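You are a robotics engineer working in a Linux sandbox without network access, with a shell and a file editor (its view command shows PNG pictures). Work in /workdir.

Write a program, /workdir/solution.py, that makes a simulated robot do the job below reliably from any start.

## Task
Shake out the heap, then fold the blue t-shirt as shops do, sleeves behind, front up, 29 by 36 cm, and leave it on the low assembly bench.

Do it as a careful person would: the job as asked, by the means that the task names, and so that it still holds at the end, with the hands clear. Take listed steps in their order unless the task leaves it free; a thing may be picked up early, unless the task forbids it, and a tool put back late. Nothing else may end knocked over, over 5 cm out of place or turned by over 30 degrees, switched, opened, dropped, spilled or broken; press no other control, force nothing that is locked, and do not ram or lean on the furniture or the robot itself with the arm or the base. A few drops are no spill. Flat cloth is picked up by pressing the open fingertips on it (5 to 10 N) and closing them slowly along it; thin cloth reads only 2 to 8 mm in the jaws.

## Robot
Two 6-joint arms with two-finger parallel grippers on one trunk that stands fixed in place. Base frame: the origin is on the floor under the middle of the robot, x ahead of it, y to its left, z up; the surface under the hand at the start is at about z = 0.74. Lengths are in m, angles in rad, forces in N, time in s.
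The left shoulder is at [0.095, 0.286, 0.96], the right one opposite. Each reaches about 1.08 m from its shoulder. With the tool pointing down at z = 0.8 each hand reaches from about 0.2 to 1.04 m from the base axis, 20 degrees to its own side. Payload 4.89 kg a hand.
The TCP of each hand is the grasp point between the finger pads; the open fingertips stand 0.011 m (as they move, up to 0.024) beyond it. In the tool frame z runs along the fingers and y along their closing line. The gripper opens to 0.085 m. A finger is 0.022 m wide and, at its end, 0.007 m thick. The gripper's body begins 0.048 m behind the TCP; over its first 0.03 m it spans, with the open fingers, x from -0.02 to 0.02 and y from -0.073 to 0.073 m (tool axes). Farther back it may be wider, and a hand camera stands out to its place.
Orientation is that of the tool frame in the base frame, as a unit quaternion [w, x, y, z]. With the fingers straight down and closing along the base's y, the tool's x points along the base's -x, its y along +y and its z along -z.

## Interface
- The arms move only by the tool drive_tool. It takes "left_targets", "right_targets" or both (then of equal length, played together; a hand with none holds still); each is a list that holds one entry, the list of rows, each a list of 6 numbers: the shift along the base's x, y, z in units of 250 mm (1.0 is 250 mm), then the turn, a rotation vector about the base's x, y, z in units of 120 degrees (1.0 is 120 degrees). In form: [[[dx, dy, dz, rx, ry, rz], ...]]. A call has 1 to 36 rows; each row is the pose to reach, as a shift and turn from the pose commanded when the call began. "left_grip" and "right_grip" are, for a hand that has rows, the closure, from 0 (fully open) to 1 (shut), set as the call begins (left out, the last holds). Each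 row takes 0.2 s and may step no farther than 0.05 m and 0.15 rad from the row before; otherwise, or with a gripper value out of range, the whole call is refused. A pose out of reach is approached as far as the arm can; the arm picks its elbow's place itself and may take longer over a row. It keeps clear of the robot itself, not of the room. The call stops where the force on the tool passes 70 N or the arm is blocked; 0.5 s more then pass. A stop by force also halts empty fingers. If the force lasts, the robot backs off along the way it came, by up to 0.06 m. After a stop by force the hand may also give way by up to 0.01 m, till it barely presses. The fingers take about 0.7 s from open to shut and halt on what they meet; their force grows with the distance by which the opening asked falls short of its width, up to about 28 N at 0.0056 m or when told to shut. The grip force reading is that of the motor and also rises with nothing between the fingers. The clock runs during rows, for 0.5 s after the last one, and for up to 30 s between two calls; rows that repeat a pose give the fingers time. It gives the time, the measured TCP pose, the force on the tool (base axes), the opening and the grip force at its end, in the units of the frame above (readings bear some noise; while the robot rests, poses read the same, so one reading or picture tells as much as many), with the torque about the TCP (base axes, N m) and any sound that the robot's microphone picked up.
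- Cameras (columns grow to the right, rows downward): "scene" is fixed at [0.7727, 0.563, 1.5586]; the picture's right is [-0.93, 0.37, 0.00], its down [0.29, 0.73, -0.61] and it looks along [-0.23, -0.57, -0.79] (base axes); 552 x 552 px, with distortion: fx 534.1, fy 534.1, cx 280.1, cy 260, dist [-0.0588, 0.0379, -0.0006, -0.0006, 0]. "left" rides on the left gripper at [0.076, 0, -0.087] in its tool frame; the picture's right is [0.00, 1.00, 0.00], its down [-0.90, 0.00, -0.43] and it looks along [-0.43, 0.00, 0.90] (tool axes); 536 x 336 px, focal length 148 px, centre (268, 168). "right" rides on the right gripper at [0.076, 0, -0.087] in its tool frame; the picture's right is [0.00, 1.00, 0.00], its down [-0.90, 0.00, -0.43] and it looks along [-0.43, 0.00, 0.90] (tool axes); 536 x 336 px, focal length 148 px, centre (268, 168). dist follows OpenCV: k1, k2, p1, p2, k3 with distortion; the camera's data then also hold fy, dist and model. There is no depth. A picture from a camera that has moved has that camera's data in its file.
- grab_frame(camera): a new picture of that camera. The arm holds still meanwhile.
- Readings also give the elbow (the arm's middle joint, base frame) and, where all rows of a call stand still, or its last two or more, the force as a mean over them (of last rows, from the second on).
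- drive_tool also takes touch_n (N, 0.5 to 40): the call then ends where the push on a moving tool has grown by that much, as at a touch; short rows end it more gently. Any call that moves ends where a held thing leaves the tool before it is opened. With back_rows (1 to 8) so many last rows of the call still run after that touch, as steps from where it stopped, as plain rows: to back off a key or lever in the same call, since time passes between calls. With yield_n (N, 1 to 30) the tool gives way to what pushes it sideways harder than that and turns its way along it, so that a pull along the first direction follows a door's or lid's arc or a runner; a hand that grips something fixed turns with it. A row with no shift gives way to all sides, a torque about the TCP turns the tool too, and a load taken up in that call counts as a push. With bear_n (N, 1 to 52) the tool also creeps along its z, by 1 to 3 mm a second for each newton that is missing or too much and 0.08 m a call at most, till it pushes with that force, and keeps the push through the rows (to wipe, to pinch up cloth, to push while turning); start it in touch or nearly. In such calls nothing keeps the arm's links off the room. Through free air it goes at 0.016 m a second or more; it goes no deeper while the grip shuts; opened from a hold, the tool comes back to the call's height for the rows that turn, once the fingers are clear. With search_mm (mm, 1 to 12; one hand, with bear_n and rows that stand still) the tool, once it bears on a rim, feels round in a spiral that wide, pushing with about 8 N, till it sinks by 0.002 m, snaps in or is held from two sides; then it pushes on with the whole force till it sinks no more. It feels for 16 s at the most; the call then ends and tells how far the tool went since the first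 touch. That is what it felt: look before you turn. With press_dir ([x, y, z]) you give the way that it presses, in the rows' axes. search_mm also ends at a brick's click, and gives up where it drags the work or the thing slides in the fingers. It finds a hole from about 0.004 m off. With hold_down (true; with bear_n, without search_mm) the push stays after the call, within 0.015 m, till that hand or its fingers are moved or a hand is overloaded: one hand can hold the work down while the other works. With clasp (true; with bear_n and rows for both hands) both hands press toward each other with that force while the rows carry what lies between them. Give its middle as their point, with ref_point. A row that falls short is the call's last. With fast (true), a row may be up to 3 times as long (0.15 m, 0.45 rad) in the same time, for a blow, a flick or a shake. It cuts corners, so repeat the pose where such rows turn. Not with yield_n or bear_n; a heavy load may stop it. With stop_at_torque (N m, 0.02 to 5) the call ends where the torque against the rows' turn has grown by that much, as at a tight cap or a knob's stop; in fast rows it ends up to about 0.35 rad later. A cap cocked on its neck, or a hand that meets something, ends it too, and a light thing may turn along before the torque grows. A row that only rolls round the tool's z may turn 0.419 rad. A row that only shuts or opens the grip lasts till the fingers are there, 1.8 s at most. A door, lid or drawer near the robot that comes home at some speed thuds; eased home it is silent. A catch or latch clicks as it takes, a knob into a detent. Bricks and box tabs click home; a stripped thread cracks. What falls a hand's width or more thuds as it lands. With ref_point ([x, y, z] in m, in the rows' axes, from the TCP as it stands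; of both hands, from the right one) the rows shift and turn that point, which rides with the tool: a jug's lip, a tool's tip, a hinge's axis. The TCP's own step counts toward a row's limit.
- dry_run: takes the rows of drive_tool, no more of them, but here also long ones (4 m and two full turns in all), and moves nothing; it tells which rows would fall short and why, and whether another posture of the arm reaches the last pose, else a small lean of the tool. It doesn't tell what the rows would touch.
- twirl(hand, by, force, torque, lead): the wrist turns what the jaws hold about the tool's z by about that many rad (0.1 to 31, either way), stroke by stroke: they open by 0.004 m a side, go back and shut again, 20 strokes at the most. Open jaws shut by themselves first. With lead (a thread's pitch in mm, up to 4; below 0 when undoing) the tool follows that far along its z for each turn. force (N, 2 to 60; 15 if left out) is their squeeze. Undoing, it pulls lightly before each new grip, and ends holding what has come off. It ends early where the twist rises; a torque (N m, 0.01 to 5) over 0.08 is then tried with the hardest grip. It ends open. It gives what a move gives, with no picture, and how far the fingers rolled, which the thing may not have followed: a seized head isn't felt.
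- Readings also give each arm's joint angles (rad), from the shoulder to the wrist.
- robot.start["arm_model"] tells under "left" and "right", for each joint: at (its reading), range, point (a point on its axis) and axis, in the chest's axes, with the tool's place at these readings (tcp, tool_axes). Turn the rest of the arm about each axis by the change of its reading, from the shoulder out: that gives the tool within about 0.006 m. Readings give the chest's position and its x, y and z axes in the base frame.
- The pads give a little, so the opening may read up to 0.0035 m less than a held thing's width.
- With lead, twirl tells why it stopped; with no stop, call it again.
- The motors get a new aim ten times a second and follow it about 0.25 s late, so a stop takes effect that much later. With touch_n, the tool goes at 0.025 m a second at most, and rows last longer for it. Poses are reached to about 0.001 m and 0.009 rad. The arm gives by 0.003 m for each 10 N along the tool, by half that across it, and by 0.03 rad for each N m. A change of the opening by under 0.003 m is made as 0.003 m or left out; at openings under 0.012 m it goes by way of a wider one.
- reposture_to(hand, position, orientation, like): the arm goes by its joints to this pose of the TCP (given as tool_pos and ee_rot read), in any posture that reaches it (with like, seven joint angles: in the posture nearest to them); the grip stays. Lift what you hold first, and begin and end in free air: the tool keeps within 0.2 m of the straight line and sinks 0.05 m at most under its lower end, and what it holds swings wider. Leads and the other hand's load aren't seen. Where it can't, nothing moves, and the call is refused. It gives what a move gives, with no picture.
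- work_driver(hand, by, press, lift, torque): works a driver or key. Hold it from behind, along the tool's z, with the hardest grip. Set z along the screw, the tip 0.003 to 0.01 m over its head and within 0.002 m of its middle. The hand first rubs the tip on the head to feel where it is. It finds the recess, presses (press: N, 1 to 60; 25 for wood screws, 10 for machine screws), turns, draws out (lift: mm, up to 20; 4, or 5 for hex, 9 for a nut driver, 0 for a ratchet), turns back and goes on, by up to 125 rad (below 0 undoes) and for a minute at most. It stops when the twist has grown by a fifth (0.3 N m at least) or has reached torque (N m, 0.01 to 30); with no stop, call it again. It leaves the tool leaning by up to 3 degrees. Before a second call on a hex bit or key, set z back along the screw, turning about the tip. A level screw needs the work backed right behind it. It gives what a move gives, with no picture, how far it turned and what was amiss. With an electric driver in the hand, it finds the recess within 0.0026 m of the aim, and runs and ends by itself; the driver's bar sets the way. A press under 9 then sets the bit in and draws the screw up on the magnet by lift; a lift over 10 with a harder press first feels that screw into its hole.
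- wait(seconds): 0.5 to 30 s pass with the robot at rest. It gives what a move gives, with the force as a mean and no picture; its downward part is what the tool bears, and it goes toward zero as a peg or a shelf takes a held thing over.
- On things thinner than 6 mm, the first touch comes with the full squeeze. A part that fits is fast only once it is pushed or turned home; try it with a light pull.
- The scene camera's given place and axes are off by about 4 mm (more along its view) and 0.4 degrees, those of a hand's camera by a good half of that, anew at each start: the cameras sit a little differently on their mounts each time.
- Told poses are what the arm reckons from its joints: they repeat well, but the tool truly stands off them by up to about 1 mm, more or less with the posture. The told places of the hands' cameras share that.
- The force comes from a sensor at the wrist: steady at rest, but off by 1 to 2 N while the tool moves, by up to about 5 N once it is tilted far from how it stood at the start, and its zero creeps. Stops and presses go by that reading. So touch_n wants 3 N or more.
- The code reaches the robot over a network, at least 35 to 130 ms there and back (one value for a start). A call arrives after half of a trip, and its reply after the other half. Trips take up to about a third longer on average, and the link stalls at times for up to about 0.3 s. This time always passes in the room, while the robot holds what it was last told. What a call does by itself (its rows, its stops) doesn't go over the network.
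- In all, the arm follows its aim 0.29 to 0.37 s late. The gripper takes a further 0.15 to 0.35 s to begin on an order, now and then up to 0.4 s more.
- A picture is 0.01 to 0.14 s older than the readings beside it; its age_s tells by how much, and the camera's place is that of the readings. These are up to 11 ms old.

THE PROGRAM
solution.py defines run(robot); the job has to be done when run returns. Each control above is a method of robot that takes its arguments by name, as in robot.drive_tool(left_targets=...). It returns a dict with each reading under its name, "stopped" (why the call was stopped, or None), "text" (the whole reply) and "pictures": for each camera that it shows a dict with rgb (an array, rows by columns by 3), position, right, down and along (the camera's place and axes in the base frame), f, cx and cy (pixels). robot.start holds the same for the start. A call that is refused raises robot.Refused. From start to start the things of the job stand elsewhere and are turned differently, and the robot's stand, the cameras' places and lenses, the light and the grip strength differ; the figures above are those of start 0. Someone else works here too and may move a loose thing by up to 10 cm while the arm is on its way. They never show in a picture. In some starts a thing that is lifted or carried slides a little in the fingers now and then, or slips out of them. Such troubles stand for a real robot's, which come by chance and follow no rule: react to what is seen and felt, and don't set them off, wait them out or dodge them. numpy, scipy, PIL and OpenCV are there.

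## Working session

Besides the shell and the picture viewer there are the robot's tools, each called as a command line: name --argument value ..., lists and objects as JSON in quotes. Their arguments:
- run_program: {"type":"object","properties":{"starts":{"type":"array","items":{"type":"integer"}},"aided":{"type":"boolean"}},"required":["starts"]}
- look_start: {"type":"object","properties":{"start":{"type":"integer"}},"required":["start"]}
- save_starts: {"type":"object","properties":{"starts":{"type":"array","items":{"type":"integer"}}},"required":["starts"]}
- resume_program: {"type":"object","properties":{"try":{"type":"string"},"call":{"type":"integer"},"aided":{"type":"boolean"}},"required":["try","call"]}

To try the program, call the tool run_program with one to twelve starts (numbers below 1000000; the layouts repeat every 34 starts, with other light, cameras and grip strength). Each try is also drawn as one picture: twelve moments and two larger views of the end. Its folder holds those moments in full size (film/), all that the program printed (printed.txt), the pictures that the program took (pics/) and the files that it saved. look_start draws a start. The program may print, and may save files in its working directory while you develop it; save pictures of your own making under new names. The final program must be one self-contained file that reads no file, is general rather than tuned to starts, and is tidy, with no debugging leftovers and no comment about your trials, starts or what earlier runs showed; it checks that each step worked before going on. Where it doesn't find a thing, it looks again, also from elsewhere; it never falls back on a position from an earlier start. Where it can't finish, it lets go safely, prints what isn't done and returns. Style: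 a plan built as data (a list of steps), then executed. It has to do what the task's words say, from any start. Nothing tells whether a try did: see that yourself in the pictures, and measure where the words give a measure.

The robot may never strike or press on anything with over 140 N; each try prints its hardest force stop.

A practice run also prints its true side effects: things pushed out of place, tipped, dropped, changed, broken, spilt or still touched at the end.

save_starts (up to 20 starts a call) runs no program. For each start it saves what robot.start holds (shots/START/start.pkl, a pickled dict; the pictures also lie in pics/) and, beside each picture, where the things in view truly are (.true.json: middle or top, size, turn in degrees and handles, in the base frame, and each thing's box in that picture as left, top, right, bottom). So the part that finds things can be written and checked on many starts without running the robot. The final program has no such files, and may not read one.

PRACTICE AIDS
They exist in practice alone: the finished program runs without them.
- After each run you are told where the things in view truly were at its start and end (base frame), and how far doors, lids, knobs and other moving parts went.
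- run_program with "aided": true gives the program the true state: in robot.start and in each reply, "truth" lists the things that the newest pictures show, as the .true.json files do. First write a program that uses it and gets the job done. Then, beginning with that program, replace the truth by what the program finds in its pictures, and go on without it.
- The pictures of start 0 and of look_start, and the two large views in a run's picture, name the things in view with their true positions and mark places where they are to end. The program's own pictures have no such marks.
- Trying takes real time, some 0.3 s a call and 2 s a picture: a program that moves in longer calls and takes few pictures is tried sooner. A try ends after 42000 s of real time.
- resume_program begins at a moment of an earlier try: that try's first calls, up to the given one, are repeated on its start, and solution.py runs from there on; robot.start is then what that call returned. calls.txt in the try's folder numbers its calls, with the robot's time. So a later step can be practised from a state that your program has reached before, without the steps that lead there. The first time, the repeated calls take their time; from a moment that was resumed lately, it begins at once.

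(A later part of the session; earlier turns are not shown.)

```bash
cd /workdir; cat src/e_work.py
```

```text
# ---------------------------------------------------------------- handling cloth

PINCH_OPENING, PINCH_FORCE, TAUT_FORCE = 0.05, 7.0, 3.5
APPROACH_HEIGHTS = {"left": (0.26, 0.11, 0.04, 0.028), "right": (0.13, 0.05, 0.033, 0.028)}
RETREAT_HEIGHTS = {"left": 0.2, "right": 0.13}
PARKED = Waypoint(above((0.42, -0.34), 0.36), tool_turn(0.55), 0.7)
VIEWPOINTS = ((0.58, 0.0, 0.0), (0.58, -0.13, 0.12), (0.56, 0.13, 0.12), (0.5, -0.3, -0.1), (0.5, 0.3, -0.1))


class Worker:
    """The moves that the steps of the plan are made of; each raises Setback if it goes wrong."""

    def __init__(self, robot):
        self.arms = Arms(robot)
        self.lane = None
        self.grips = {}

    def time(self):
        return self.arms.readings["time_s"]

    def look_from(self, x, y, lean):
        self.arms.follow({"left": [Waypoint(above((x, y), 0.62), tool_turn(0.0, lean), 0.7)], "right": [PARKED]},
                         dict.fromkeys(HANDS, FULL_OPENING))
        return self.arms.picture("left")

    def survey(self):
        """Look down on the bench, from more places if need be, until the whole shirt and its lane are seen."""
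        near, middle = (self.lane.near, (self.lane.right + self.lane.left) / 2 - 0.03) if self.lane else (0.19, 0.35)
        pictures = []
        for x, aside, lean in VIEWPOINTS:
            pictures.append(self.look_from(x, middle + aside, lean + 1.25 * (near - 0.245)))
            view = View(pictures)
            edge = self.lane.near if self.lane else view.near_edge()
            if edge and view.shows_all_cloth():
                break
        if not edge or view.area < 0.01:
            raise Setback("the shirt is not to be seen on the bench")
        self.lane = View(pictures[:1]).lane(edge)
        self.arms.right_bound = self.lane.right
        return view

    def pinch(self, spots, closing=None):
        """Press the open fingertips on the cloth and close them, by default across the line between the spots."""
        if closing is None:
            closing = heading(spots["left"] - spots["right"]) + np.pi / 2
        turns = self.arms.choose({hand: pinch_options(hand, spot, closing) for hand, spot in spots.items()})
        if not turns:
            raise Setback("the place to pinch is out of reach")
        self.arms.follow({hand: [Waypoint(above(spot, height), turns[hand], speed)
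                                 for height, speed in zip(APPROACH_HEIGHTS[hand], (0.7, 0.5, 0.36, 0.1))]
                          for hand, spot in spots.items()}, dict.fromkeys(spots, PINCH_OPENING))
        self.arms.stay(spots, 3, bear_n=PINCH_FORCE, press_dir=[0, 0, -1])
        self.arms.stay(spots, 1, 0.0, bear_n=PINCH_FORCE, press_dir=[0, 0, -1])
        self.grips.update({hand: turns[hand] for hand in spots})
        self.check_grips()

    def check_grips(self):
        for hand in self.grips:
            if not self.arms.holds(hand):
                raise Setback(f"the {hand} hand has no cloth")

    def carry(self, paths, touch=None):
        """Move the cloth along each hand's path of (xy, height, speed)."""
        self.arms.follow({hand: [Waypoint(above(xy, height), self.grips[hand], speed) for xy, height, speed in path]
                          for hand, path in paths.items()}, touch=touch)
        self.check_grips()

    def where(self, hand):
        position = self.arms.position(hand)
        return position[:2], position[2] - BENCH_Z

    def gap(self):
        return np.linalg.norm(self.arms.position("left") - self.arms.position("right"))

    def lift(self, places, height):
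        """Raise the cloth off the bench and take it to places, the tools upright and turning with its edge."""
        swivel = 0.0
        if len(places) == 2:
            swivel = wrap(heading(places["left"] - places["right"])
                          - heading(self.arms.position("left") - self.arms.position("right")))
        routes = {}
        for hand, place in places.items():
            xy, now = self.where(hand)
            twist = wrap(yaw_of(self.grips[hand]) - outward(hand, xy)) + swivel
            twist = np.clip(twist + outward(hand, xy) - outward(hand, place), -MAX_TWIST, MAX_TWIST)
            routes[hand] = [Waypoint(above(xy, max(now, RETREAT_HEIGHTS[hand])), self.grips[hand], 0.35)]
            self.grips[hand] = tool_turn(outward(hand, place) + twist)
            routes[hand].append(Waypoint(above(place, height), self.grips[hand], 0.5))
        self.arms.follow(routes)
        self.check_grips()

    def spread(self, right_place, height, length):
        """Hang the cloth between the hands, across the lane, and stretch it."""
        gap = min(self.gap() - 0.01, length)
        self.lift({"left": right_place + [0, gap], "right": right_place}, height)
        self.stretch(length)

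    def stretch(self, length):
        """Draw the hands apart until the cloth is taut or they are that far apart, then ease off."""
        slack = length - self.gap()
        if slack < 0.02:
            return
        line = unit(self.where("left")[0] - self.where("right")[0])
        for shift, touch in ((slack / 2, TAUT_FORCE), (-0.006, None)):
            self.carry({hand: [(self.where(hand)[0] + SIDE[hand] * shift * line, self.where(hand)[1], 0.1)]
                        for hand in HANDS}, touch)

    def shake(self):
        self.arms.follow({hand: [Waypoint(position - dip * UP, turn, 0.74) for dip in (0.11, 0.11, 0, 0) * 2]
                          for hand, (position, turn) in self.arms.poses(self.grips).items()})
        self.check_grips()

    def lay(self, right_y, path, lean=0.0):
        """Move both hands abreast along a path of (x, height, speed), no farther apart than the lane allows."""
        ys = {"right": right_y, "left": min(right_y + self.gap(), self.lane.left - 0.05)}
        leaning = [Rotation.from_rotvec([0, -lean * (height > 0.5), 0]) for _, height, _ in path]
        self.arms.follow({hand: [Waypoint(above((x, ys[hand]), height), tilt * self.grips[hand], speed)
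                                 for (x, height, speed), tilt in zip(path, leaning)] for hand in HANDS})
        self.check_grips()

    def lay_line(self, spots, out, drag):
        """Lower the hands outward, to some way beyond the spots."""
        path = ((drag - 0.09, 0.11, 0.25), (drag - 0.01, 0.05, 0.2), (drag, 0.035, 0.1))
        self.carry({hand: [(spot + shift * out, height, speed) for shift, height, speed in path]
                    for hand, spot in spots.items()})

    def release(self):
        hands, self.grips = list(self.grips), {}
        self.arms.stay(hands, 1, 0.04)
        self.arms.follow({hand: [Waypoint(above(self.where(hand)[0], RETREAT_HEIGHTS[hand]), self.arms.turn(hand), 0.3)]
                          for hand in hands})

    def pinch_trail_end(self, expected):
        """With the right hand, find and pinch the end of the cloth that trails from the left one."""
        for back in (0.12, 0.25):
            lookout = expected - [0.03, back]
            self.arms.follow({"right": [Waypoint(above(lookout, 0.28), tool_turn(1.2, 0.1), 0.7)]})
            view = View([self.arms.picture("right")])
            if view.area < 0.005:
                continue
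            tip = view.corner([0, -1])
            if view.seen[np.linalg.norm(GRID - tip, axis=-1) < 0.03].all() and self.lane.contains(tip, 0.05):
                spot = view.inside(tip, 0.018)
                return self.pinch({"right": spot}, heading(spot - tip) + np.pi / 2)
        raise Setback("the end of the trail is not in view")

    def pinch_again(self, places):
        """Pinch the corners that were put down at these places."""
        view, spots = self.survey(), {}
        for hand, place in places.items():
            nearby = view.outline[np.linalg.norm(view.outline - place, axis=1) < 0.08]
            if not len(nearby):
                raise Setback("a corner is not where it was put down")
            spots[hand] = view.inside(view.corner(place - view.cells.mean(axis=0), nearby), 0.028)
        self.pinch(spots)

    def let_go(self):
        """Put down in the lane whatever is still held, and open the hands."""
        for hand in [hand for hand in self.grips if not self.arms.holds(hand)]:
            xy, height = self.where(hand)
            away = [Waypoint(above(xy, max(height, 0.2)), self.arms.turn(hand), 0.3)] + [PARKED] * (hand == "right")
            self.grips.pop(hand)
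            self.arms.follow({hand: away}, {hand: PINCH_OPENING})
        if self.grips:
            low, high = self.lane.at(0.12, 0.12), (self.lane.near + 0.65, self.lane.left - 0.1)
            places = {hand: np.clip(self.where(hand)[0], low, high) for hand in self.grips}
            try:
                self.carry({hand: [(xy, self.where(hand)[1], 0.4), (xy, 0.08, 0.4)] for hand, xy in places.items()})
            finally:
                self.release()
```

```bash
cd /workdir; cat src/f_plan.py dev/var.py dev/proxy.py; nproc; free -g
```

```text
# ---------------------------------------------------------------- the steps

PACKET_WIDTH, PACKET_LENGTH = 0.29, 0.36
SHIRT_LENGTH, HEM_WIDTH, PRINT_HEIGHT = 0.675, 0.47, 0.437
STRIP_WIDTH = PACKET_WIDTH - 0.02
FOLD_BULGE = 0.012
TIME_LIMIT = 520.0


def reach_ahead(y, radius):
    """The largest x at which the right hand is within a radius of its arm's base."""
    base = ARM_BASE["right"]
    return base[0] + np.sqrt(max(radius ** 2 - (y - base[1]) ** 2, 0.1))


def lay_away(lane, length, drop):
    """Spread and shake the cloth, then lay it down with its lower end toward the robot."""
    start = lane.at(0.1, 0.08)
    end = min(lane.near + 0.62, reach_ahead(start[1], 1.02))
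    path = [(start[0], drop + 0.08, 0.4), (start[0] + 0.06, drop - 0.02, 0.3),
            (end, max(drop + 0.04 + start[0] - end, 0.06), 0.35), (end, 0.05, 0.3)]
    return [(Worker.spread, start + [0.05, 0.0], drop + 0.12, length), (Worker.shake,),
            (Worker.lay, start[1], path), (Worker.release,)]


def lay_flat(lane):
    """Swing the shirt out by its hem, and draw the hem back to the near edge as the collar lands."""
    y = lane.right + 0.11
    far = min(reach_ahead(y, 0.9), 0.8)
    path = [(0.62, 0.71, 0.4), (0.4, 0.7, 0.56), (far, 0.7, 0.74), (far + 0.02, 0.69, 0.74), (far + 0.04, 0.64, 0.74),
            (far + 0.06, 0.52, 0.74), (far + 0.03, 0.4, 0.74), (lane.near + 0.12, 0.09, 0.4),
            (lane.near + 0.04, 0.035, 0.2)]
    return [(Worker.spread, np.array([0.62, y]), 0.73, HEM_WIDTH - 0.03), (Worker.lay, y, path, 0.6), (Worker.release,)]


def shake_out(view, lane, attempt):
    """Hang the shirt by a tip and shake it, take its lowest corner as well, and lay it out between the two."""
    tips = view.outline[lane.contains(view.outline, 0.06)]
    if not len(tips):
        return None
    scores = view.pointedness(tips, 0.06) + 0.3 * np.linalg.norm(tips - view.cells.mean(axis=0), axis=1)
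    if attempt % 3 == 2:
        scores -= np.linalg.norm(tips - tips[np.argmax(scores)], axis=1) < 0.12
    tip = tips[np.argmax(scores)]
    spot = view.inside(tip, 0.018)
    start = np.array([0.53, max(lane.right + 0.1, 0.05)])
    trail = [(start + [0, aside], height, 0.4) for aside, height in ((0.2, 0.79), (0.55, 0.62), (0.66, 0.45))]
    return [(Worker.pinch, {"left": spot}, heading(spot - tip) + np.pi / 2), (Worker.lift, {"left": start}, 0.9),
            (Worker.shake,), (Worker.carry, {"left": trail}), (Worker.pinch_trail_end, start + [0, 0.2]),
            *lay_away(lane, 0.77, 0.47)]


def spread_sleeves(view, lane, _):
    """Laid out by a diagonal, the shirt is a triangle with one sleeve at its near tip and one at the farther end."""
    ends = [view.corner([0.7, SIDE[hand]]) for hand in HANDS]
    base = ends[0] - ends[1]
    nearward = unit([-base[1], base[0]])
    apex = view.corner(nearward)
    if view.area < 0.15 or np.linalg.norm(base) < 0.55 or (apex - ends[0]) @ nearward < 0.3:
        return None
    if np.ptp(view.cells[(apex - view.cells) @ nearward < 0.1] @ unit(base)) < 0.38:
        ends = [apex, max(ends, key=lambda end: np.linalg.norm(end - apex))]
    if np.linalg.norm(ends[0] - ends[1]) < 0.52:
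        return None
    spots = {hand: view.inside(end) for hand, end in zip(HANDS, sorted(ends, key=lambda end: -end[1]))}
    return [(Worker.pinch, spots), *lay_away(lane, 0.68, 0.55)]


def hem_spots(view):
    sheet = Sheet(view)
    if sheet.has_square_end() and abs(sheet.end_width - HEM_WIDTH) < 0.06 and sheet.length > 0.38:
        return {hand: view.inside(corner, 0.028) for hand, corner in sheet.corners.items()}
    return None


def turn_over(view, lane, _):
    """With the back up, put the hem down along the right side and take its corners in the other hands."""
    spots = hem_spots(view)
    if not spots or view.shows_print:
        return None
    y = max(lane.right + 0.1, 0.03)
    places = {"left": np.array([lane.near + 0.07, y]), "right": np.array([lane.near + 0.46, y])}
    over = {"left": np.array([lane.near + 0.2, y + 0.5]), "right": np.array([lane.near + 0.28, y + 0.13])}
    return [(Worker.pinch, spots), (Worker.lift, over, 0.55),
            (Worker.carry, {hand: [(xy, 0.36, 0.4)] for hand, xy in over.items()}),
            (Worker.lift, {hand: xy + [0, 0.08] for hand, xy in places.items()}, 0.16),
            (Worker.carry, {hand: [(xy, 0.04, 0.25)] for hand, xy in places.items()}), (Worker.release,),
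            (Worker.pinch_again, {"left": places["right"], "right": places["left"]}), *lay_flat(lane)]


def flatten(view, lane, _):
    """With the front up, lay the shirt flat by its hem."""
    spots = hem_spots(view)
    return spots and view.shows_print and [(Worker.pinch, spots), *lay_flat(lane)]


def front_up_sheet(view):
    """The sheet, if the shirt lies at about its full length with the print up and the hem toward the robot."""
    sheet = Sheet(view)
    if (view.shows_print and sheet.has_square_end() and -0.07 < sheet.print[1] - PRINT_HEIGHT < 0.035
            and sheet.length - sheet.print[1] > SHIRT_LENGTH - PRINT_HEIGHT - 0.035):
        return sheet
    return None


def fold_under(sheet, side, hem_u, shoulder_u, inward, drag):
    """Lift the shirt by a lengthwise line, so that the part beyond it hangs, and lay the line down over that part."""
    spots = {"left": sheet.place(shoulder_u, sheet.ends(shoulder_u)[1] - 0.03),
             "right": sheet.place(hem_u, sheet.ends(hem_u)[0] + 0.03)}
    out = SIDE[side] * sheet.across
    raised = {"left": [(spots["left"] - 0.02 * out, 0.1, 0.25), (spots["left"] - inward[0] * out, 0.22, 0.25)],
              "right": [(spots["right"] - 0.01 * out, 0.06, 0.25), (spots["right"] - inward[1] * out, 0.13, 0.25)]}
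    length = SHIRT_LENGTH - 0.08
    ends = {"left": spots["right"] + length * unit(spots["left"] - spots["right"]), "right": spots["right"]}
    short = length - np.linalg.norm(spots["left"] - spots["right"]) > 0.02 and sheet.print[1] < PRINT_HEIGHT - 0.01
    return [(Worker.pinch, spots), (Worker.carry, raised), *[(Worker.stretch, length)] * bool(short),
            (Worker.lay_line, (ends if short else spots), out, drag), (Worker.release,)]


def fold_right(view, lane, _):
    """Fold the right side and its sleeve under, and draw the shirt to the right of the lane."""
    sheet = front_up_sheet(view)
    if not sheet or abs(sheet.end_width - HEM_WIDTH) > 0.04 or abs(sheet.print[0]) > 0.035:
        return None
    u = FOLD_BULGE - STRIP_WIDTH / 2
    room = min(sheet.place(u, v)[1] for v in (0.0, SHIRT_LENGTH)) - lane.right - 0.085
    return fold_under(sheet, "right", u, u + 1.3 * sheet.print[0], (0.07, 0.0), np.clip(room, 0.05, 0.2))


def folded_edge(sheet):
    """The straight line of the right edge, as u of v, if that side is folded under."""
    vs = np.arange(0.06, sheet.length - 0.1, 0.02)
    us = np.array([sheet.sides(v)[0] for v in vs])
    edge = np.poly1d(np.polyfit(vs, us, 1))
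    straight = np.abs(us - edge(vs)).max() < 0.025
    return edge if straight and abs(sheet.print[0] - edge(sheet.print[1]) - STRIP_WIDTH / 2) < 0.035 else None


def fold_left(view, lane, _):
    """Fold the left side and its sleeve under, along a line parallel to the right edge."""
    sheet = front_up_sheet(view)
    edge = sheet and folded_edge(sheet)
    if edge is None or sheet.widths(0.05, sheet.length - 0.1).max() < STRIP_WIDTH + 0.05:
        return None
    hem_u, shoulder_u = edge([0.03, sheet.length - 0.05]) + STRIP_WIDTH - FOLD_BULGE / 2
    return fold_under(sheet, "left", hem_u, shoulder_u, (0.17, 0.12), 0.015)


def fold_across(view, lane, _):
    """Lift the strip by its middle and lay it down with the hem half under the chest."""
    sheet = front_up_sheet(view)
    if not sheet or np.abs(sheet.widths(0.05, sheet.length - 0.1) - STRIP_WIDTH).max() > 0.05:
        return None
    v = sheet.length - PACKET_LENGTH
    spots = {hand: sheet.place(u - 0.03 * SIDE[hand], v) for hand, u in zip(("right", "left"), sheet.sides(v))}
    path = CROSS()
    return [(Worker.pinch, spots),
            (Worker.carry, {hand: [(spot + ahead * sheet.along, height, speed) for ahead, height, speed in path]
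                            for hand, spot in spots.items()}), (Worker.release,)]


def packet_size(view):
    """The width and length of the folded shirt, or None if it is not a square packet with the print on top."""
    sheet = Sheet(view)
    if not view.shows_print or sheet.length < 0.25:
        return None
    width, length = np.ptp(sheet.u), np.ptp(sheet.v)
    neat = (abs(width - PACKET_WIDTH) < 0.045 and abs(length - PACKET_LENGTH) < 0.04
            and view.area > 0.78 * width * length and abs(sheet.print[0]) < 0.04)
    return (width, length) if neat else None


@dataclass(frozen=True)
class Step:
    """build(view, lane, attempt) gives the step's moves if the shirt lies ready for it."""
    name: str
    build: Callable
    attempts: int = 3


PLAN = [
    Step("shake out the heap", shake_out, attempts=12),
    Step("spread the sleeves", spread_sleeves, attempts=2),
    Step("turn the front up", turn_over),
    Step("lay the shirt flat", flatten),
    Step("fold the right side behind", fold_right),
    Step("fold the left side behind", fold_left),
    Step("fold the hem behind", fold_across),
]


# ---------------------------------------------------------------- running the plan

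def next_step(view, lane, attempts):
    """The latest step of the plan that the shirt lies ready for, with its moves."""
    for step in reversed(PLAN):
        moves = attempts[step] < step.attempts and step.build(view, lane, attempts[step])
        if moves:
            return step, moves
    raise Setback("no step of the plan fits how the shirt lies")


def work(worker):
    """Look, do the next step and look again, until the shirt is folded; gives its size."""
    attempts = Counter()
    while True:
        view = worker.survey()
        size = packet_size(view)
        if size:
            return size
        if worker.time() > TIME_LIMIT:
            raise Setback("the time is up")
        step, moves = next_step(view, worker.lane, attempts)
        if step is PLAN[0]:
            attempts = Counter({step: attempts[step]})
        attempts[step] += 1
        print(f"{worker.time():.0f} s: {step.name}")
        try:
            for move, *arguments in moves:
                move(worker, *arguments)
        except Setback as setback:
            print(f"  broken off: {setback}")
            worker.let_go()


def run(robot):
    try:
        width, length = work(Worker(robot))
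        print(f"Done: the shirt lies folded, front up, {100 * width:.0f} by {100 * length:.0f} cm.")
    except Setback as setback:
        print(f"Not done: the shirt is not folded, as {setback}.")


VAR=[0]
def CROSS():
    if VAR[0]%2: return ((0.02, 0.12, 0.25), (0.14, 0.33, 0.3), (-0.14, 0.1, 0.25), (-0.21, 0.05, 0.2), (-0.22, 0.04, 0.1))
    return ((0.03, 0.1, 0.25), (0.16, 0.24, 0.3), (-0.14, 0.11, 0.25), (-0.23, 0.05, 0.2), (-0.24, 0.04, 0.1))


# ======== development wrapper
import time as _time, pickle as _pickle, traceback as _tb
_CAP=6300
class _Proxy:
    def __init__(s, robot):
        s._r=robot; s.start=robot.start; s.Refused=robot.Refused; s.t0=_time.time(); s.n=0
        s.f=open('log.txt','w'); s.rec=[]; s.truth=robot.start.get('truth'); s.st=robot.start
        s.rec.append((0,'start',{}, {k:v for k,v in robot.start.items() if k!='pictures'}))
    def shirt(s):
        for t in s.truth or []:
            if 'shirt' in t['name']: return t
    def note(s,*a): print('   #',*a,file=s.f,flush=True)
    def __getattr__(s,name):
        fn=getattr(s._r,name)
        def call(**kw):
            who='/'.join(f.name for f in _tb.extract_stack()[-6:-1] if f.name not in('drive','follow','run','_run','picture','<module>','main','work','stay','look_from'))
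            if _time.time()-s.t0>_CAP: raise KeyError('real time cap')
            try: res=fn(**kw)
            except s.Refused as e:
                s.note('REFUSED',who,e); raise
            s.n+=1
            if any('shirt' in t['name'] for t in res.get('truth') or []): s.truth=res['truth']
            s.rec.append((s.n,name,kw,{k:v for k,v in res.items() if k!='pictures'}))
            r3=lambda v,n=3:' '.join(f'{x:.{n}f}' for x in v)
            if name=='grab_frame':
                t=s.shirt()
                print(s.n,'pic',kw['camera'],who,(t['lies_open'],t['own_corners'],t['neck']) if t else '',file=s.f,flush=True)
            elif 'left_tool_pos' in res:
                s.st=res; rows=len((kw.get('left_targets') or kw.get('right_targets') or [[]])[0])
                print(s.n,f"[{_time.time()-s.t0:.0f}] t={res['time_s']:.1f} {who} n={rows}",*[f"{h[0].upper()}({r3(res[h+'_tool_pos'])}) w{res[h+'_gripper_width']*1000:.1f} F({r3(res[h+'_force'],1)})" for h in HANDS if h+'_targets' in kw],*(['STOP',res['stopped'][:70]] if res['stopped'] else []),*(['SHORT'] if 'short' in res['text'] else []),res.get('sound',''),file=s.f,flush=True)
            return res
        return call
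_run=run
def run(robot):
    global note
    p=_Proxy(robot); note=p.note
    VAR[0]=int(robot.start['pictures']['scene']['f']*10); note('VAR',VAR[0]%12)
    try: _run(p)
    except Exception: p.note(_tb.format_exc()); print('CRASH',_tb.format_exc()[-300:])
    _pickle.dump(p.rec,open('rec.pkl','wb'))
2
               total        used        free      shared  buff/cache   available
Mem:               3           0           3           0           0           3
Swap:              0           0           0
```

```bash
cd /workdir; ls runs; for s in 29 20; do echo == $s; cat runs/010_start$s/printed.txt | head -30; cut -c1-210 runs/010_start$s/log.txt | head -90; done
```

```text
003_start0
004_start0
004_start1
004_start3
004_start7
005_start0
005_start1
005_start13
005_start15
005_start17
005_start18
005_start21
005_start22
005_start23
005_start32
005_start4
005_start9
006_start13
007_start0
007_start1
007_start3
007_start4
008_start13
009_start13
010_start10
010_start20
010_start29
010_start30
== 29
2 s: shake out the heap
  broken off: the place to pinch is out of reach
32 s: shake out the heap
  broken off: the end of the trail is not in view
63 s: shake out the heap
  broken off: the end of the trail is not in view
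91 s: shake out the heap
  broken off: the place to pinch is out of reach
121 s: shake out the heap
  broken off: the place to pinch is out of reach
151 s: shake out the heap
  broken off: the end of the trail is not in view
180 s: shake out the heap
CRASH rn self.robot.grab_frame(camera=camera)["pictures"][camera]
           ~~~~~~~~~~~~~~~~~~~~~^^^^^^^^^^^^^^^
  File "solution.py", line 859, in call
    if _time.time()-s.t0>_CAP: raise KeyError('real time cap')
                               ^^^^^^^^^^^^^^^^^^^^^^^^^^^^^^^
KeyError: 'real time cap'

   # VAR 8
1 [4] t=1.5 survey n=3 L(0.579 0.350 1.360) w85.2 F(-0.1 -0.4 0.3) R(0.419 -0.340 1.100) w85.2 F(-0.1 -0.3 0.3) 
2 pic left survey (0.12, [[0.694, 0.327, 0.742], [0.659, 0.347, 0.742], [0.691, 0.475, 0.755], [0.68, 0.417, 0.742]], [0.527, 0.391, 0.807])
3 [22] t=4.1 pinch n=7 L(0.676 0.483 0.767) w50.3 F(0.5 0.2 0.9) 
4 [58] t=5.4 pinch n=3 L(0.677 0.483 0.762) w50.3 F(-0.9 -0.3 3.9) 
5 [186] t=11.2 pinch n=1 L(0.677 0.483 0.765) w6.5 F(-0.3 1.7 6.8) 
6 [271] t=14.9 lift n=11 L(0.529 0.222 1.636) w5.3 F(-0.6 1.9 -0.3) 
7 [339] t=18.0 shake n=8 L(0.530 0.223 1.636) w5.3 F(-0.4 2.0 -1.2) 
8 [441] t=21.9 carry n=11 L(0.531 0.882 1.190) w5.3 F(-0.2 0.1 -0.6) 
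9 [498] t=23.7 pinch_trail_end n=5 R(0.498 0.303 1.020) w85.2 F(-0.8 -0.2 0.0) 
10 pic right pinch_trail_end (0.19, [[0.596, 0.518, 0.748], [0.537, 0.736, 0.766], [0.535, 0.883, 1.18], [0.494, 0.666, 0.741]], [0.509, 0.795, 0.843])
11 [722] t=26.8 let_go/carry n=6 L(0.531 0.830 0.819) w5.3 F(-0.5 0.0 1.1) 
12 [832] t=28.1 let_go/release n=1 L(0.531 0.830 0.819) w39.9 F(-0.7 0.0 0.8) 
13 [947] t=29.5 let_go/release n=3 L(0.530 0.830 0.940) w39.9 F(-0.3 0.3 -0.5) 
14 [1041] t=31.5 survey n=5 L(0.579 0.495 1.359) w85.2 F(-0.2 0.8 -0.3) R(0.420 -0.340 1.100) w85.2 F(-0.3 0.1 -0.5) 
15 pic left survey (0.21, [[0.596, 0.519, 0.748], [0.537, 0.737, 0.764], [0.56, 0.818, 0.822], [0.494, 0.666, 0.741]], [0.485, 0.768, 0.776])
16 [1072] t=34.4 pinch n=8 L(0.592 0.539 0.768) w50.3 F(0.1 0.4 0.6) 
17 [1114] t=35.8 pinch n=3 L(0.592 0.539 0.763) w50.3 F(0.0 0.3 3.8) 
18 [1282] t=41.5 pinch n=1 L(0.592 0.540 0.766) w4.4 F(0.3 0.4 7.1) 
19 [1359] t=44.5 lift n=11 L(0.529 0.225 1.637) w4.4 F(0.3 2.4 -0.8) 
20 [1428] t=48.0 shake n=8 L(0.529 0.225 1.638) w4.4 F(-0.2 2.5 -1.0) 
21 [1527] t=51.8 carry n=11 L(0.530 0.884 1.191) w4.4 F(0.5 0.0 -0.5) 
22 [1589] t=53.8 pinch_trail_end n=5 R(0.500 0.305 1.019) w85.2 F(-0.3 -0.2 -0.1) 
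23 pic right pinch_trail_end (0.17, [[0.542, 0.867, 1.174], [0.595, 0.945, 0.749], [0.559, 0.548, 0.741], [0.542, 0.741, 0.754]], [0.557, 0.625, 0.742])
24 [1627] t=55.0 pinch_trail_end n=1 R(0.500 0.173 1.021) w85.2 F(0.2 0.7 0.6) 
25 pic right pinch_trail_end (0.17, [[0.543, 0.866, 1.174], [0.595, 0.945, 0.749], [0.559, 0.548, 0.741], [0.542, 0.741, 0.754]], [0.557, 0.625, 0.742])
26 [1809] t=58.1 let_go/carry n=6 L(0.530 0.833 0.820) w4.4 F(0.5 0.0 1.2) 
27 [1888] t=59.4 let_go/release n=1 L(0.530 0.832 0.820) w39.9 F(0.4 0.0 0.5) 
28 [1944] t=60.8 let_go/release n=3 L(0.530 0.832 0.940) w40.5 F(-0.1 -1.4 -0.7) 
29 [1981] t=63.2 survey n=4 L(0.580 0.500 1.359) w85.2 F(0.3 -0.7 -0.4) R(0.420 -0.340 1.100) w85.2 F(-0.1 -0.3 0.4) 
30 pic left survey (0.19, [[0.546, 0.806, 0.807], [0.59, 0.954, 0.747], [0.559, 0.548, 0.741], [0.542, 0.74, 0.753]], [0.557, 0.625, 0.742])
31 [2031] t=66.6 pinch n=7 L(0.555 0.565 0.768) w50.3 F(0.0 -0.1 0.3) 
32 [2078] t=68.0 pinch n=3 L(0.555 0.565 0.764) w50.3 F(-0.2 0.8 5.6) 
33 [2171] t=70.3 pinch n=1 L(0.556 0.565 0.767) w6.0 F(0.4 0.9 7.5) 
34 [2279] t=73.3 lift n=11 L(0.529 0.225 1.637) w5.6 F(0.9 1.9 -0.6) 
35 [2391] t=76.5 shake n=8 L(0.530 0.225 1.637) w5.6 F(0.0 1.9 -1.3) 
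36 [2529] t=80.3 carry n=11 L(0.530 0.885 1.191) w5.6 F(0.3 -0.1 -1.3) 
37 [2598] t=82.3 pinch_trail_end n=5 R(0.500 0.306 1.019) w85.2 F(-0.1 -0.1 0.1) 
38 pic right pinch_trail_end (0.14, [[0.468, 0.599, 0.744], [0.483, 0.875, 0.741], [0.538, 0.878, 1.16], [0.571, 0.932, 0.752]], [0.527, 0.912, 1.132])
39 [2643] t=83.8 pinch_trail_end n=1 R(0.500 0.174 1.021) w85.2 F(-0.5 -0.4 -0.1) 
40 pic right pinch_trail_end (0.14, [[0.468, 0.599, 0.744], [0.483, 0.875, 0.741], [0.538, 0.878, 1.16], [0.572, 0.931, 0.752]], [0.528, 0.912, 1.132])
41 [2730] t=85.9 let_go/carry n=6 L(0.531 0.827 0.821) w5.6 F(0.2 -0.3 2.2) 
42 [2850] t=88.4 let_go/release n=1 L(0.530 0.829 0.820) w39.6 F(0.4 0.1 1.4) 
43 [2894] t=89.5 let_go/release n=2 L(0.530 0.829 0.939) w39.6 F(0.1 0.5 -0.4) 
44 [2941] t=91.4 survey n=4 L(0.580 0.497 1.360) w85.2 F(-0.6 0.5 0.0) R(0.419 -0.340 1.100) w85.2 F(0.1 0.4 0.0) 
45 pic left survey (0.16, [[0.468, 0.599, 0.744], [0.481, 0.875, 0.741], [0.536, 0.812, 0.806], [0.577, 0.933, 0.747]], [0.548, 0.879, 0.821])
46 [2966] t=94.4 pinch n=10 L(0.481 0.622 0.768) w50.0 F(-0.1 -0.4 0.8) 
47 [3009] t=95.8 pinch n=3 L(0.481 0.622 0.763) w50.3 F(-0.2 -0.1 2.9) 
48 [3129] t=99.3 pinch n=1 L(0.481 0.622 0.766) w3.6 F(-0.1 -0.8 5.7) 
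49 [3255] t=103.4 lift n=12 L(0.529 0.224 1.639) w3.6 F(0.0 2.1 -0.9) 
50 [3344] t=107.5 shake n=8 L(0.530 0.225 1.637) w3.6 F(-0.4 1.5 -0.3) 
51 [3452] t=111.3 carry n=11 L(0.531 0.884 1.190) w3.6 F(0.0 0.0 -0.5) 
52 [3517] t=113.2 pinch_trail_end n=5 R(0.499 0.305 1.020) w85.2 F(-1.1 -0.5 -0.1) 
53 pic right pinch_trail_end (0.17, [[0.531, 0.866, 1.171], [0.478, 0.912, 0.752], [0.61, 0.574, 0.743], [0.465, 0.782, 0.747]], [0.618, 0.642, 0.754])
54 [3627] t=115.3 let_go/carry n=6 L(0.531 0.828 0.820) w3.6 F(0.9 -1.5 2.4) 
55 [3703] t=116.9 let_go/release n=1 L(0.531 0.828 0.819) w39.6 F(0.3 -1.5 0.4) 
56 [3742] t=118.2 let_go/release n=3 L(0.530 0.829 0.940) w39.6 F(0.6 0.2 0.1) 
57 [3784] t=121.1 survey n=5 L(0.580 0.496 1.360) w84.8 F(0.6 0.8 0.5) R(0.421 -0.340 1.101) w85.2 F(-0.5 -0.1 -0.2) 
58 pic left survey (0.19, [[0.512, 0.799, 0.776], [0.473, 0.91, 0.741], [0.61, 0.575, 0.743], [0.464, 0.785, 0.747]], [0.618, 0.643, 0.754])
59 [3802] t=123.7 pinch n=7 L(0.623 0.596 0.768) w50.0 F(0.0 0.0 0.4) 
60 [3841] t=125.0 pinch n=3 L(0.624 0.597 0.763) w50.3 F(-0.9 -0.5 6.8) 
61 [4039] t=130.8 pinch n=1 L(0.624 0.597 0.767) w6.5 F(0.9 -0.2 6.4) 
62 [4145] t=133.8 lift n=11 L(0.529 0.225 1.636) w4.4 F(-0.9 2.3 -0.7) 
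63 [4227] t=136.9 shake n=8 L(0.530 0.224 1.636) w4.4 F(-1.0 1.7 -0.9) 
64 [4331] t=140.8 carry n=11 L(0.530 0.884 1.191) w4.4 F(0.2 -0.4 -1.3) 
65 [4389] t=142.8 pinch_trail_end n=5 R(0.499 0.305 1.019) w85.2 F(-0.7 -0.5 -0.7) 
66 pic right pinch_trail_end (0.15, [[0.499, 0.584, 0.742], [0.531, 0.769, 0.749], [0.533, 0.878, 1.165], [0.592, 0.93, 0.741]], [0.534, 0.913, 1.117])
67 [4469] t=145.0 let_go/carry n=6 L(0.529 0.832 0.823) w4.4 F(0.6 0.1 1.2) 
68 [4580] t=147.4 let_go/release n=1 L(0.529 0.833 0.820) w40.5 F(0.5 0.2 0.5) 
69 [4633] t=148.6 let_go/release n=2 L(0.529 0.832 0.940) w40.5 F(0.2 0.7 -1.3) 
70 [4696] t=151.3 survey n=5 L(0.580 0.499 1.360) w84.8 F(0.4 0.0 0.1) R(0.420 -0.339 1.100) w85.2 F(-0.8 -0.1 -0.3) 
71 pic left survey (0.17, [[0.499, 0.584, 0.742], [0.53, 0.769, 0.749], [0.528, 0.82, 0.804], [0.594, 0.931, 0.742]], [0.52, 0.866, 0.834])
72 [4719] t=153.9 pinch n=8 L(0.433 0.663 0.768) w49.6 F(0.6 -0.5 0.6) 
73 [4764] t=155.3 pinch n=3 L(0.434 0.663 0.764) w50.3 F(-0.7 -0.4 6.8) 
74 [4873] t=158.0 pinch n=1 L(0.433 0.664 0.767) w3.2 F(1.2 -0.3 7.8) 
75 [5004] t=161.2 lift n=12 L(0.529 0.225 1.637) w3.2 F(-0.3 1.0 -0.5) 
76 [5087] t=164.5 shake n=8 L(0.530 0.224 1.637) w3.2 F(-0.1 1.1 -1.2) 
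77 [5198] t=168.3 carry n=11 L(0.530 0.885 1.190) w3.2 F(0.0 0.8 -0.8) 
78 [5255] t=170.2 pinch_trail_end n=5 R(0.499 0.305 1.020) w85.2 F(-0.1 -0.7 -0.1) 
79 pic right pinch_trail_end (0.15, [[0.496, 0.946, 1.12], [0.582, 0.865, 0.969], [0.557, 0.758, 0.741], [0.505, 0.699, 0.776]], [0.635, 0.719, 0.742])
80 [5321] t=172.3 pinch_trail_end n=1 R(0.500 0.175 1.019) w85.2 F(-0.4 -0.3 0.3) 
81 pic right pinch_trail_end (0.15, [[0.498, 0.946, 1.121], [0.582, 0.866, 0.969], [0.557, 0.758, 0.741], [0.505, 0.699, 0.776]], [0.635, 0.719, 0.742])
82 [5386] t=174.5 let_go/carry n=6 L(0.530 0.827 0.821) w3.2 F(0.0 -0.6 1.4) 
83 [5494] t=176.9 let_go/release n=1 L(0.531 0.828 0.820) w39.9 F(-0.4 0.6 0.1) 
84 [5541] t=178.1 let_go/release n=2 L(0.530 0.829 0.940) w39.9 F(0.3 -0.3 -0.5) 
85 [5574] t=179.8 survey n=4 L(0.579 0.495 1.361) w84.8 F(1.1 0.5 0.1) R(0.419 -0.341 1.100) w85.2 F(-0.3 -0.2 -0.3) 
86 pic left survey (0.17, [[0.485, 0.895, 0.79], [0.593, 0.764, 0.788], [0.557, 0.758, 0.741], [0.514, 0.702, 0.781]], [0.636, 0.717, 0.742])
87 [5595] t=182.2 pinch n=7 L(0.481 0.673 0.767) w50.0 F(0.2 0.3 0.1) 
88 [5640] t=183.6 pinch n=3 L(0.482 0.674 0.764) w50.8 F(-1.3 -0.2 7.6) 
89 [5935] t=189.3 pinch n=1 L(0.482 0.674 0.768) w6.8 F(-0.1 -0.2 7.3) 
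== 20
2 s: shake out the heap
  broken off: the place to pinch is out of reach
27 s: shake out the heap
  broken off: the place to pinch is out of reach
55 s: shake out the heap
106 s: spread the sleeves
  broken off: the place to pinch is out of reach
108 s: spread the sleeves
  broken off: the place to pinch is out of reach
110 s: shake out the heap
  broken off: the end of the trail is not in view
136 s: shake out the heap
192 s: spread the sleeves
  broken off: the right hand has no cloth
212 s: spread the sleeves
  broken off: the right hand has no cloth
CRASH e
    self.readings = self.robot.drive_tool(**options)
                    ~~~~~~~~~~~~~~~~~~~~~^^^^^^^^^^^
  File "solution.py", line 859, in call
    if _time.time()-s.t0>_CAP: raise KeyError('real time cap')
                               ^^^^^^^^^^^^^^^^^^^^^^^^^^^^^^^
KeyError: 'real time cap'

   # VAR 6
1 [3] t=1.5 survey n=3 L(0.580 0.350 1.360) w85.2 F(0.0 -0.3 0.3) R(0.420 -0.340 1.100) w85.2 F(-0.5 -0.4 -0.1) 
2 pic left survey (0.13, [[0.463, 0.297, 0.746], [0.601, 0.321, 0.742], [0.49, 0.175, 0.741], [0.514, 0.361, 0.741]], [0.722, 0.269, 0.745])
3 [22] t=4.0 pinch n=7 L(0.498 0.188 0.769) w50.4 F(0.1 -0.1 0.2) 
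4 [56] t=5.3 pinch n=3 L(0.498 0.188 0.761) w50.4 F(-0.3 -0.1 0.4) 
5 [112] t=7.5 pinch n=1 L(0.497 0.187 0.764) w3.6 F(-1.5 0.1 8.5) 
6 [177] t=10.5 lift n=11 L(0.529 0.148 1.639) w3.6 F(-0.9 -0.3 -1.9) 
7 [247] t=13.6 shake n=8 L(0.530 0.148 1.637) w3.6 F(-0.7 -0.2 -2.3) 
8 [321] t=16.6 carry n=11 L(0.528 0.808 1.190) w3.6 F(0.0 -0.3 -0.3) 
9 [392] t=19.2 pinch_trail_end n=5 R(0.502 0.226 1.020) w85.2 F(-0.2 0.3 -0.3) 
10 pic right pinch_trail_end (0.15, [[0.445, 0.606, 0.742], [0.524, 0.755, 0.748], [0.526, 0.807, 1.171], [0.637, 0.58, 0.742]], [0.481, 0.796, 0.832])
11 [483] t=21.5 let_go/carry n=7 L(0.529 0.724 0.820) w3.6 F(-0.6 0.3 0.6) 
12 [557] t=23.0 let_go/release n=1 L(0.529 0.724 0.821) w40.4 F(0.2 -0.2 0.1) 
13 [647] t=24.1 let_go/release n=2 L(0.529 0.724 0.939) w40.4 F(0.1 0.0 -0.7) 
14 [740] t=26.6 survey n=5 L(0.580 0.406 1.360) w85.2 F(-0.2 0.0 0.1) R(0.419 -0.338 1.101) w85.2 F(0.2 0.0 -0.1) 
15 pic left survey (0.16, [[0.445, 0.606, 0.742], [0.523, 0.755, 0.748], [0.515, 0.712, 0.818], [0.637, 0.58, 0.743]], [0.506, 0.741, 0.753])
16 [801] t=29.7 pinch n=10 L(0.639 0.594 0.768) w50.4 F(0.3 0.0 -0.3) 
17 [902] t=30.9 pinch n=3 L(0.639 0.594 0.762) w50.4 F(0.4 0.2 3.6) 
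18 [1207] t=36.6 pinch n=1 L(0.639 0.594 0.765) w6.0 F(-0.3 -1.0 7.3) 
19 [1312] t=39.9 lift n=12 L(0.529 0.147 1.637) w5.2 F(-0.5 -0.3 -1.7) 
20 [1387] t=43.0 shake n=8 L(0.530 0.147 1.637) w5.2 F(-0.4 0.6 -2.0) 
21 [1475] t=46.1 carry n=11 L(0.530 0.807 1.190) w5.2 F(-0.3 -0.5 -0.8) 
22 [1529] t=47.8 pinch_trail_end n=5 R(0.498 0.227 1.020) w85.2 F(0.1 0.0 -0.3) 
23 pic right pinch_trail_end (0.16, [[0.635, 0.752, 0.754], [0.543, 0.612, 0.742], [0.425, 0.689, 0.741], [0.529, 0.791, 1.167]], [0.504, 0.773, 0.864])
24 [1639] t=50.1 let_go/carry n=7 L(0.530 0.725 0.819) w4.8 F(0.0 0.3 0.3) 
25 [1705] t=51.4 let_go/release n=1 L(0.530 0.725 0.819) w40.0 F(0.2 -0.5 0.1) 
26 [1782] t=52.6 let_go/release n=3 L(0.530 0.725 0.941) w40.0 F(0.6 -0.1 -0.8) 
27 [1839] t=55.3 survey n=5 L(0.580 0.407 1.360) w85.2 F(-0.4 -0.2 -0.5) R(0.420 -0.340 1.100) w85.2 F(0.0 0.4 -0.1) 
28 pic left survey (0.16, [[0.636, 0.752, 0.754], [0.543, 0.612, 0.742], [0.423, 0.69, 0.741], [0.527, 0.701, 0.791]], [0.474, 0.74, 0.776])
29 [1907] t=58.6 pinch n=8 L(0.550 0.628 0.768) w50.4 F(0.1 -0.2 -0.1) 
30 [1955] t=59.9 pinch n=3 L(0.551 0.628 0.763) w50.8 F(-0.4 -0.9 5.3) 
31 [2152] t=65.5 pinch n=1 L(0.550 0.629 0.766) w4.4 F(-0.4 0.1 6.6) 
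32 [2247] t=68.8 lift n=12 L(0.530 0.143 1.636) w4.0 F(-0.2 -0.7 -2.6) 
33 [2348] t=72.0 shake n=8 L(0.530 0.143 1.636) w4.4 F(-0.5 -0.6 -2.4) 
34 [2460] t=75.7 carry n=11 L(0.530 0.803 1.191) w4.0 F(-0.2 0.2 -0.9) 
35 [2538] t=78.2 pinch_trail_end n=5 R(0.500 0.222 1.019) w85.2 F(0.3 0.4 0.2) 
36 pic right pinch_trail_end (0.25, [[0.566, 0.837, 0.744], [0.529, 0.796, 1.175], [0.46, 0.703, 0.741], [0.53, 0.432, 0.742]], [0.501, 0.498, 0.746])
37 [2620] t=81.0 pinch_trail_end/pinch n=5 R(0.623 0.409 0.768) w50.4 F(1.5 1.0 1.2) 
38 [2654] t=82.2 pinch_trail_end/pinch n=3 R(0.624 0.409 0.766) w50.4 F(0.9 0.0 6.5) 
39 [2744] t=84.7 pinch_trail_end/pinch n=1 R(0.624 0.410 0.769) w6.8 F(0.1 0.1 6.8) 
40 [2871] t=88.0 spread/lift n=8 L(0.486 0.699 1.330) w4.0 F(-0.5 -0.1 -0.7) R(0.486 0.122 1.325) w6.4 F(-0.3 0.1 -0.4) 
41 [3013] t=92.5 spread/stretch/carry n=5 L(0.486 0.795 1.329) w3.2 F(0.0 -3.0 -0.9) R(0.486 0.026 1.325) w6.4 F(0.3 1.9 -0.5) 
42 [3053] t=94.0 spread/stretch/carry n=1 L(0.485 0.790 1.329) w2.3 F(-0.3 -1.4 -0.8) R(0.486 0.033 1.326) w6.4 F(-0.1 1.6 -0.8) 
43 [3126] t=96.7 shake n=8 L(0.485 0.789 1.329) w2.3 F(-0.6 -1.4 -1.3) R(0.486 0.033 1.325) w6.4 F(-0.1 1.7 0.0) 
44 [3244] t=100.7 lay n=14 L(0.923 0.774 0.790) w2.3 F(-0.2 0.0 -0.1) R(0.922 0.123 0.791) w6.4 F(1.0 0.3 2.4) 
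45 [3284] t=102.2 release n=1 L(0.923 0.774 0.790) w40.4 F(-0.1 -0.1 0.0) R(0.922 0.123 0.790) w40.4 F(1.0 0.4 1.8) 
46 [3308] t=103.6 release n=3 L(0.924 0.774 0.940) w40.4 F(-1.3 0.3 0.2) R(0.922 0.123 0.870) w40.4 F(1.4 0.2 2.4) 
47 [3316] t=106.5 survey n=6 L(0.582 0.405 1.359) w84.8 F(-0.7 0.5 -0.9) R(0.420 -0.340 1.099) w85.2 F(-0.3 0.4 0.1) 
48 pic left survey (0.54, [[0.565, 0.529, 0.745], [0.914, 0.795, 0.758], [0.486, 0.439, 0.746], [0.885, 0.098, 0.755]], [0.734, 0.156, 0.742])
49 [3323] t=108.5 survey n=1 L(0.579 0.407 1.361) w84.8 F(0.1 -0.1 -0.7) R(0.421 -0.340 1.100) w85.2 F(-0.5 -0.2 0.1) 
50 pic left survey (0.54, [[0.565, 0.529, 0.745], [0.914, 0.795, 0.758], [0.486, 0.439, 0.746], [0.885, 0.098, 0.755]], [0.734, 0.156, 0.742])
51 [3327] t=109.7 survey n=1 L(0.580 0.405 1.361) w84.8 F(0.0 -0.1 -0.3) R(0.419 -0.340 1.100) w85.2 F(-0.2 0.1 0.3) 
52 pic left survey (0.54, [[0.565, 0.529, 0.745], [0.914, 0.795, 0.758], [0.486, 0.439, 0.746], [0.885, 0.098, 0.755]], [0.734, 0.156, 0.742])
53 [3345] t=112.5 pinch n=9 L(0.966 0.109 0.767) w50.1 F(0.3 -0.1 -0.2) 
54 [3377] t=113.7 pinch n=3 L(0.966 0.109 0.763) w50.4 F(-1.9 0.8 8.1) 
55 [3428] t=115.6 pinch n=1 L(0.966 0.109 0.766) w2.9 F(-2.8 1.0 7.7) 
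56 [3556] t=119.6 lift n=12 L(0.531 0.143 1.635) w2.9 F(-0.6 0.5 -2.5) 
57 [3680] t=123.5 shake n=8 L(0.531 0.143 1.635) w2.9 F(-1.1 -0.2 -2.6) 
58 [3747] t=126.6 carry n=11 L(0.529 0.803 1.190) w2.9 F(0.2 0.3 -1.2) 
59 [3778] t=128.3 pinch_trail_end n=5 R(0.499 0.223 1.020) w85.2 F(-0.4 0.4 0.3) 
60 pic right pinch_trail_end (0.15, [[0.493, 0.694, 0.746], [0.508, 0.605, 0.742], [0.526, 0.671, 0.763], [0.539, 0.788, 1.115]], [0.558, 0.793, 0.975])
61 [3798] t=129.2 pinch_trail_end n=1 R(0.501 0.093 1.019) w85.2 F(0.5 0.9 0.2) 
62 pic right pinch_trail_end (0.15, [[0.493, 0.694, 0.746], [0.508, 0.605, 0.742], [0.526, 0.671, 0.763], [0.542, 0.788, 1.115]], [0.564, 0.797, 0.975])
63 [3864] t=131.6 let_go/carry n=7 L(0.530 0.723 0.821) w2.9 F(-0.1 -0.1 0.2) 
64 [3915] t=133.1 let_go/release n=1 L(0.530 0.723 0.822) w40.0 F(0.5 -0.1 -0.6) 
65 [3944] t=134.1 let_go/release n=2 L(0.530 0.723 0.940) w40.0 F(-0.4 0.2 -0.7) 
66 [3976] t=136.4 survey n=4 L(0.580 0.405 1.360) w85.2 F(-0.1 0.2 -0.8) R(0.421 -0.340 1.101) w85.2 F(-0.8 -0.6 0.3) 
67 pic left survey (0.15, [[0.493, 0.693, 0.746], [0.507, 0.604, 0.742], [0.524, 0.673, 0.759], [0.507, 0.686, 0.807]], [0.526, 0.669, 0.784])
68 [4020] t=140.2 pinch n=10 L(0.500 0.608 0.769) w50.4 F(0.1 0.5 -0.3) 
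69 [4060] t=141.4 pinch n=3 L(0.500 0.609 0.762) w50.4 F(0.3 0.3 2.6) 
70 [4243] t=147.1 pinch n=1 L(0.500 0.609 0.766) w4.4 F(0.2 0.3 5.2) 
71 [4350] t=151.0 lift n=12 L(0.530 0.151 1.638) w4.4 F(-0.3 0.0 -2.4) 
72 [4416] t=154.2 shake n=8 L(0.530 0.151 1.638) w4.4 F(-0.7 0.0 -2.5) 
73 [4500] t=157.9 carry n=11 L(0.530 0.810 1.190) w4.0 F(-0.4 0.3 -0.7) 
74 [4543] t=159.6 pinch_trail_end n=5 R(0.498 0.230 1.021) w85.2 F(-0.2 -0.4 0.5) 
75 pic right pinch_trail_end (0.21, [[0.528, 0.829, 0.748], [0.53, 0.806, 1.171], [0.468, 0.661, 0.751], [0.502, 0.407, 0.741]], [0.58, 0.528, 0.742])
76 [4638] t=162.2 pinch_trail_end/pinch n=5 R(0.518 0.425 0.766) w50.4 F(0.6 0.9 0.6) 
77 [4671] t=163.5 pinch_trail_end/pinch n=3 R(0.519 0.425 0.765) w50.8 F(-0.1 0.5 7.0) 
78 [4830] t=169.2 pinch_trail_end/pinch n=1 R(0.518 0.425 0.768) w4.4 F(0.4 1.1 6.8) 
79 [4947] t=172.3 spread/lift n=8 L(0.486 0.694 1.329) w4.0 F(-0.4 -0.4 -1.2) R(0.486 0.130 1.325) w4.4 F(-0.3 0.9 -0.2) 
80 [5083] t=177.8 spread/stretch/carry n=6 L(0.486 0.796 1.329) w2.9 F(-0.2 -1.8 -1.0) R(0.486 0.028 1.325) w4.4 F(0.2 1.7 -0.3) 
81 [5103] t=178.6 spread/stretch/carry n=1 L(0.486 0.791 1.328) w2.9 F(0.5 -1.3 -0.8) R(0.486 0.033 1.325) w4.4 F(-0.3 1.5 -0.4) 
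82 [5175] t=181.3 shake n=8 L(0.486 0.790 1.329) w2.9 F(0.2 -1.3 -0.9) R(0.485 0.033 1.325) w4.4 F(-0.6 1.7 -0.9) 
83 [5309] t=185.9 lay n=14 L(0.919 0.773 0.790) w2.9 F(-0.6 -0.2 0.0) R(0.919 0.130 0.790) w4.4 F(0.8 0.7 1.6) 
84 [5346] t=187.4 release n=1 L(0.919 0.773 0.790) w40.0 F(-0.7 -0.1 0.1) R(0.919 0.130 0.790) w40.4 F(0.8 0.8 1.3) 
85 [5354] t=188.8 release n=3 L(0.919 0.773 0.941) w40.0 F(-1.1 0.1 0.2) R(0.919 0.131 0.870) w40.4 F(0.9 0.4 1.9) 
86 [5362] t=191.7 survey n=6 L(0.581 0.409 1.359) w85.2 F(-0.8 0.3 -0.7) R(0.422 -0.340 1.101) w85.2 F(-0.6 -0.1 0.2) 
87 pic left survey (0.62, [[0.629, 0.544, 0.743], [0.911, 0.804, 0.756], [0.465, 0.57, 0.741], [0.937, 0.116, 0.744]], [0.582, 0.235, 0.742])
88 [5403] t=195.7 pinch n=10 L(0.469 0.456 0.768) w50.4 F(-0.3 0.2 -0.3) R(0.944 0.128 0.775) w50.4 F(1.3 0.4 2.8) 
89 [5439] t=196.9 pinch n=3 L(0.468 0.456 0.763) w50.4 F(-0.5 -0.6 4.0) R(0.944 0.128 0.774) w50.4 F(0.9 0.3 2.2) 
```

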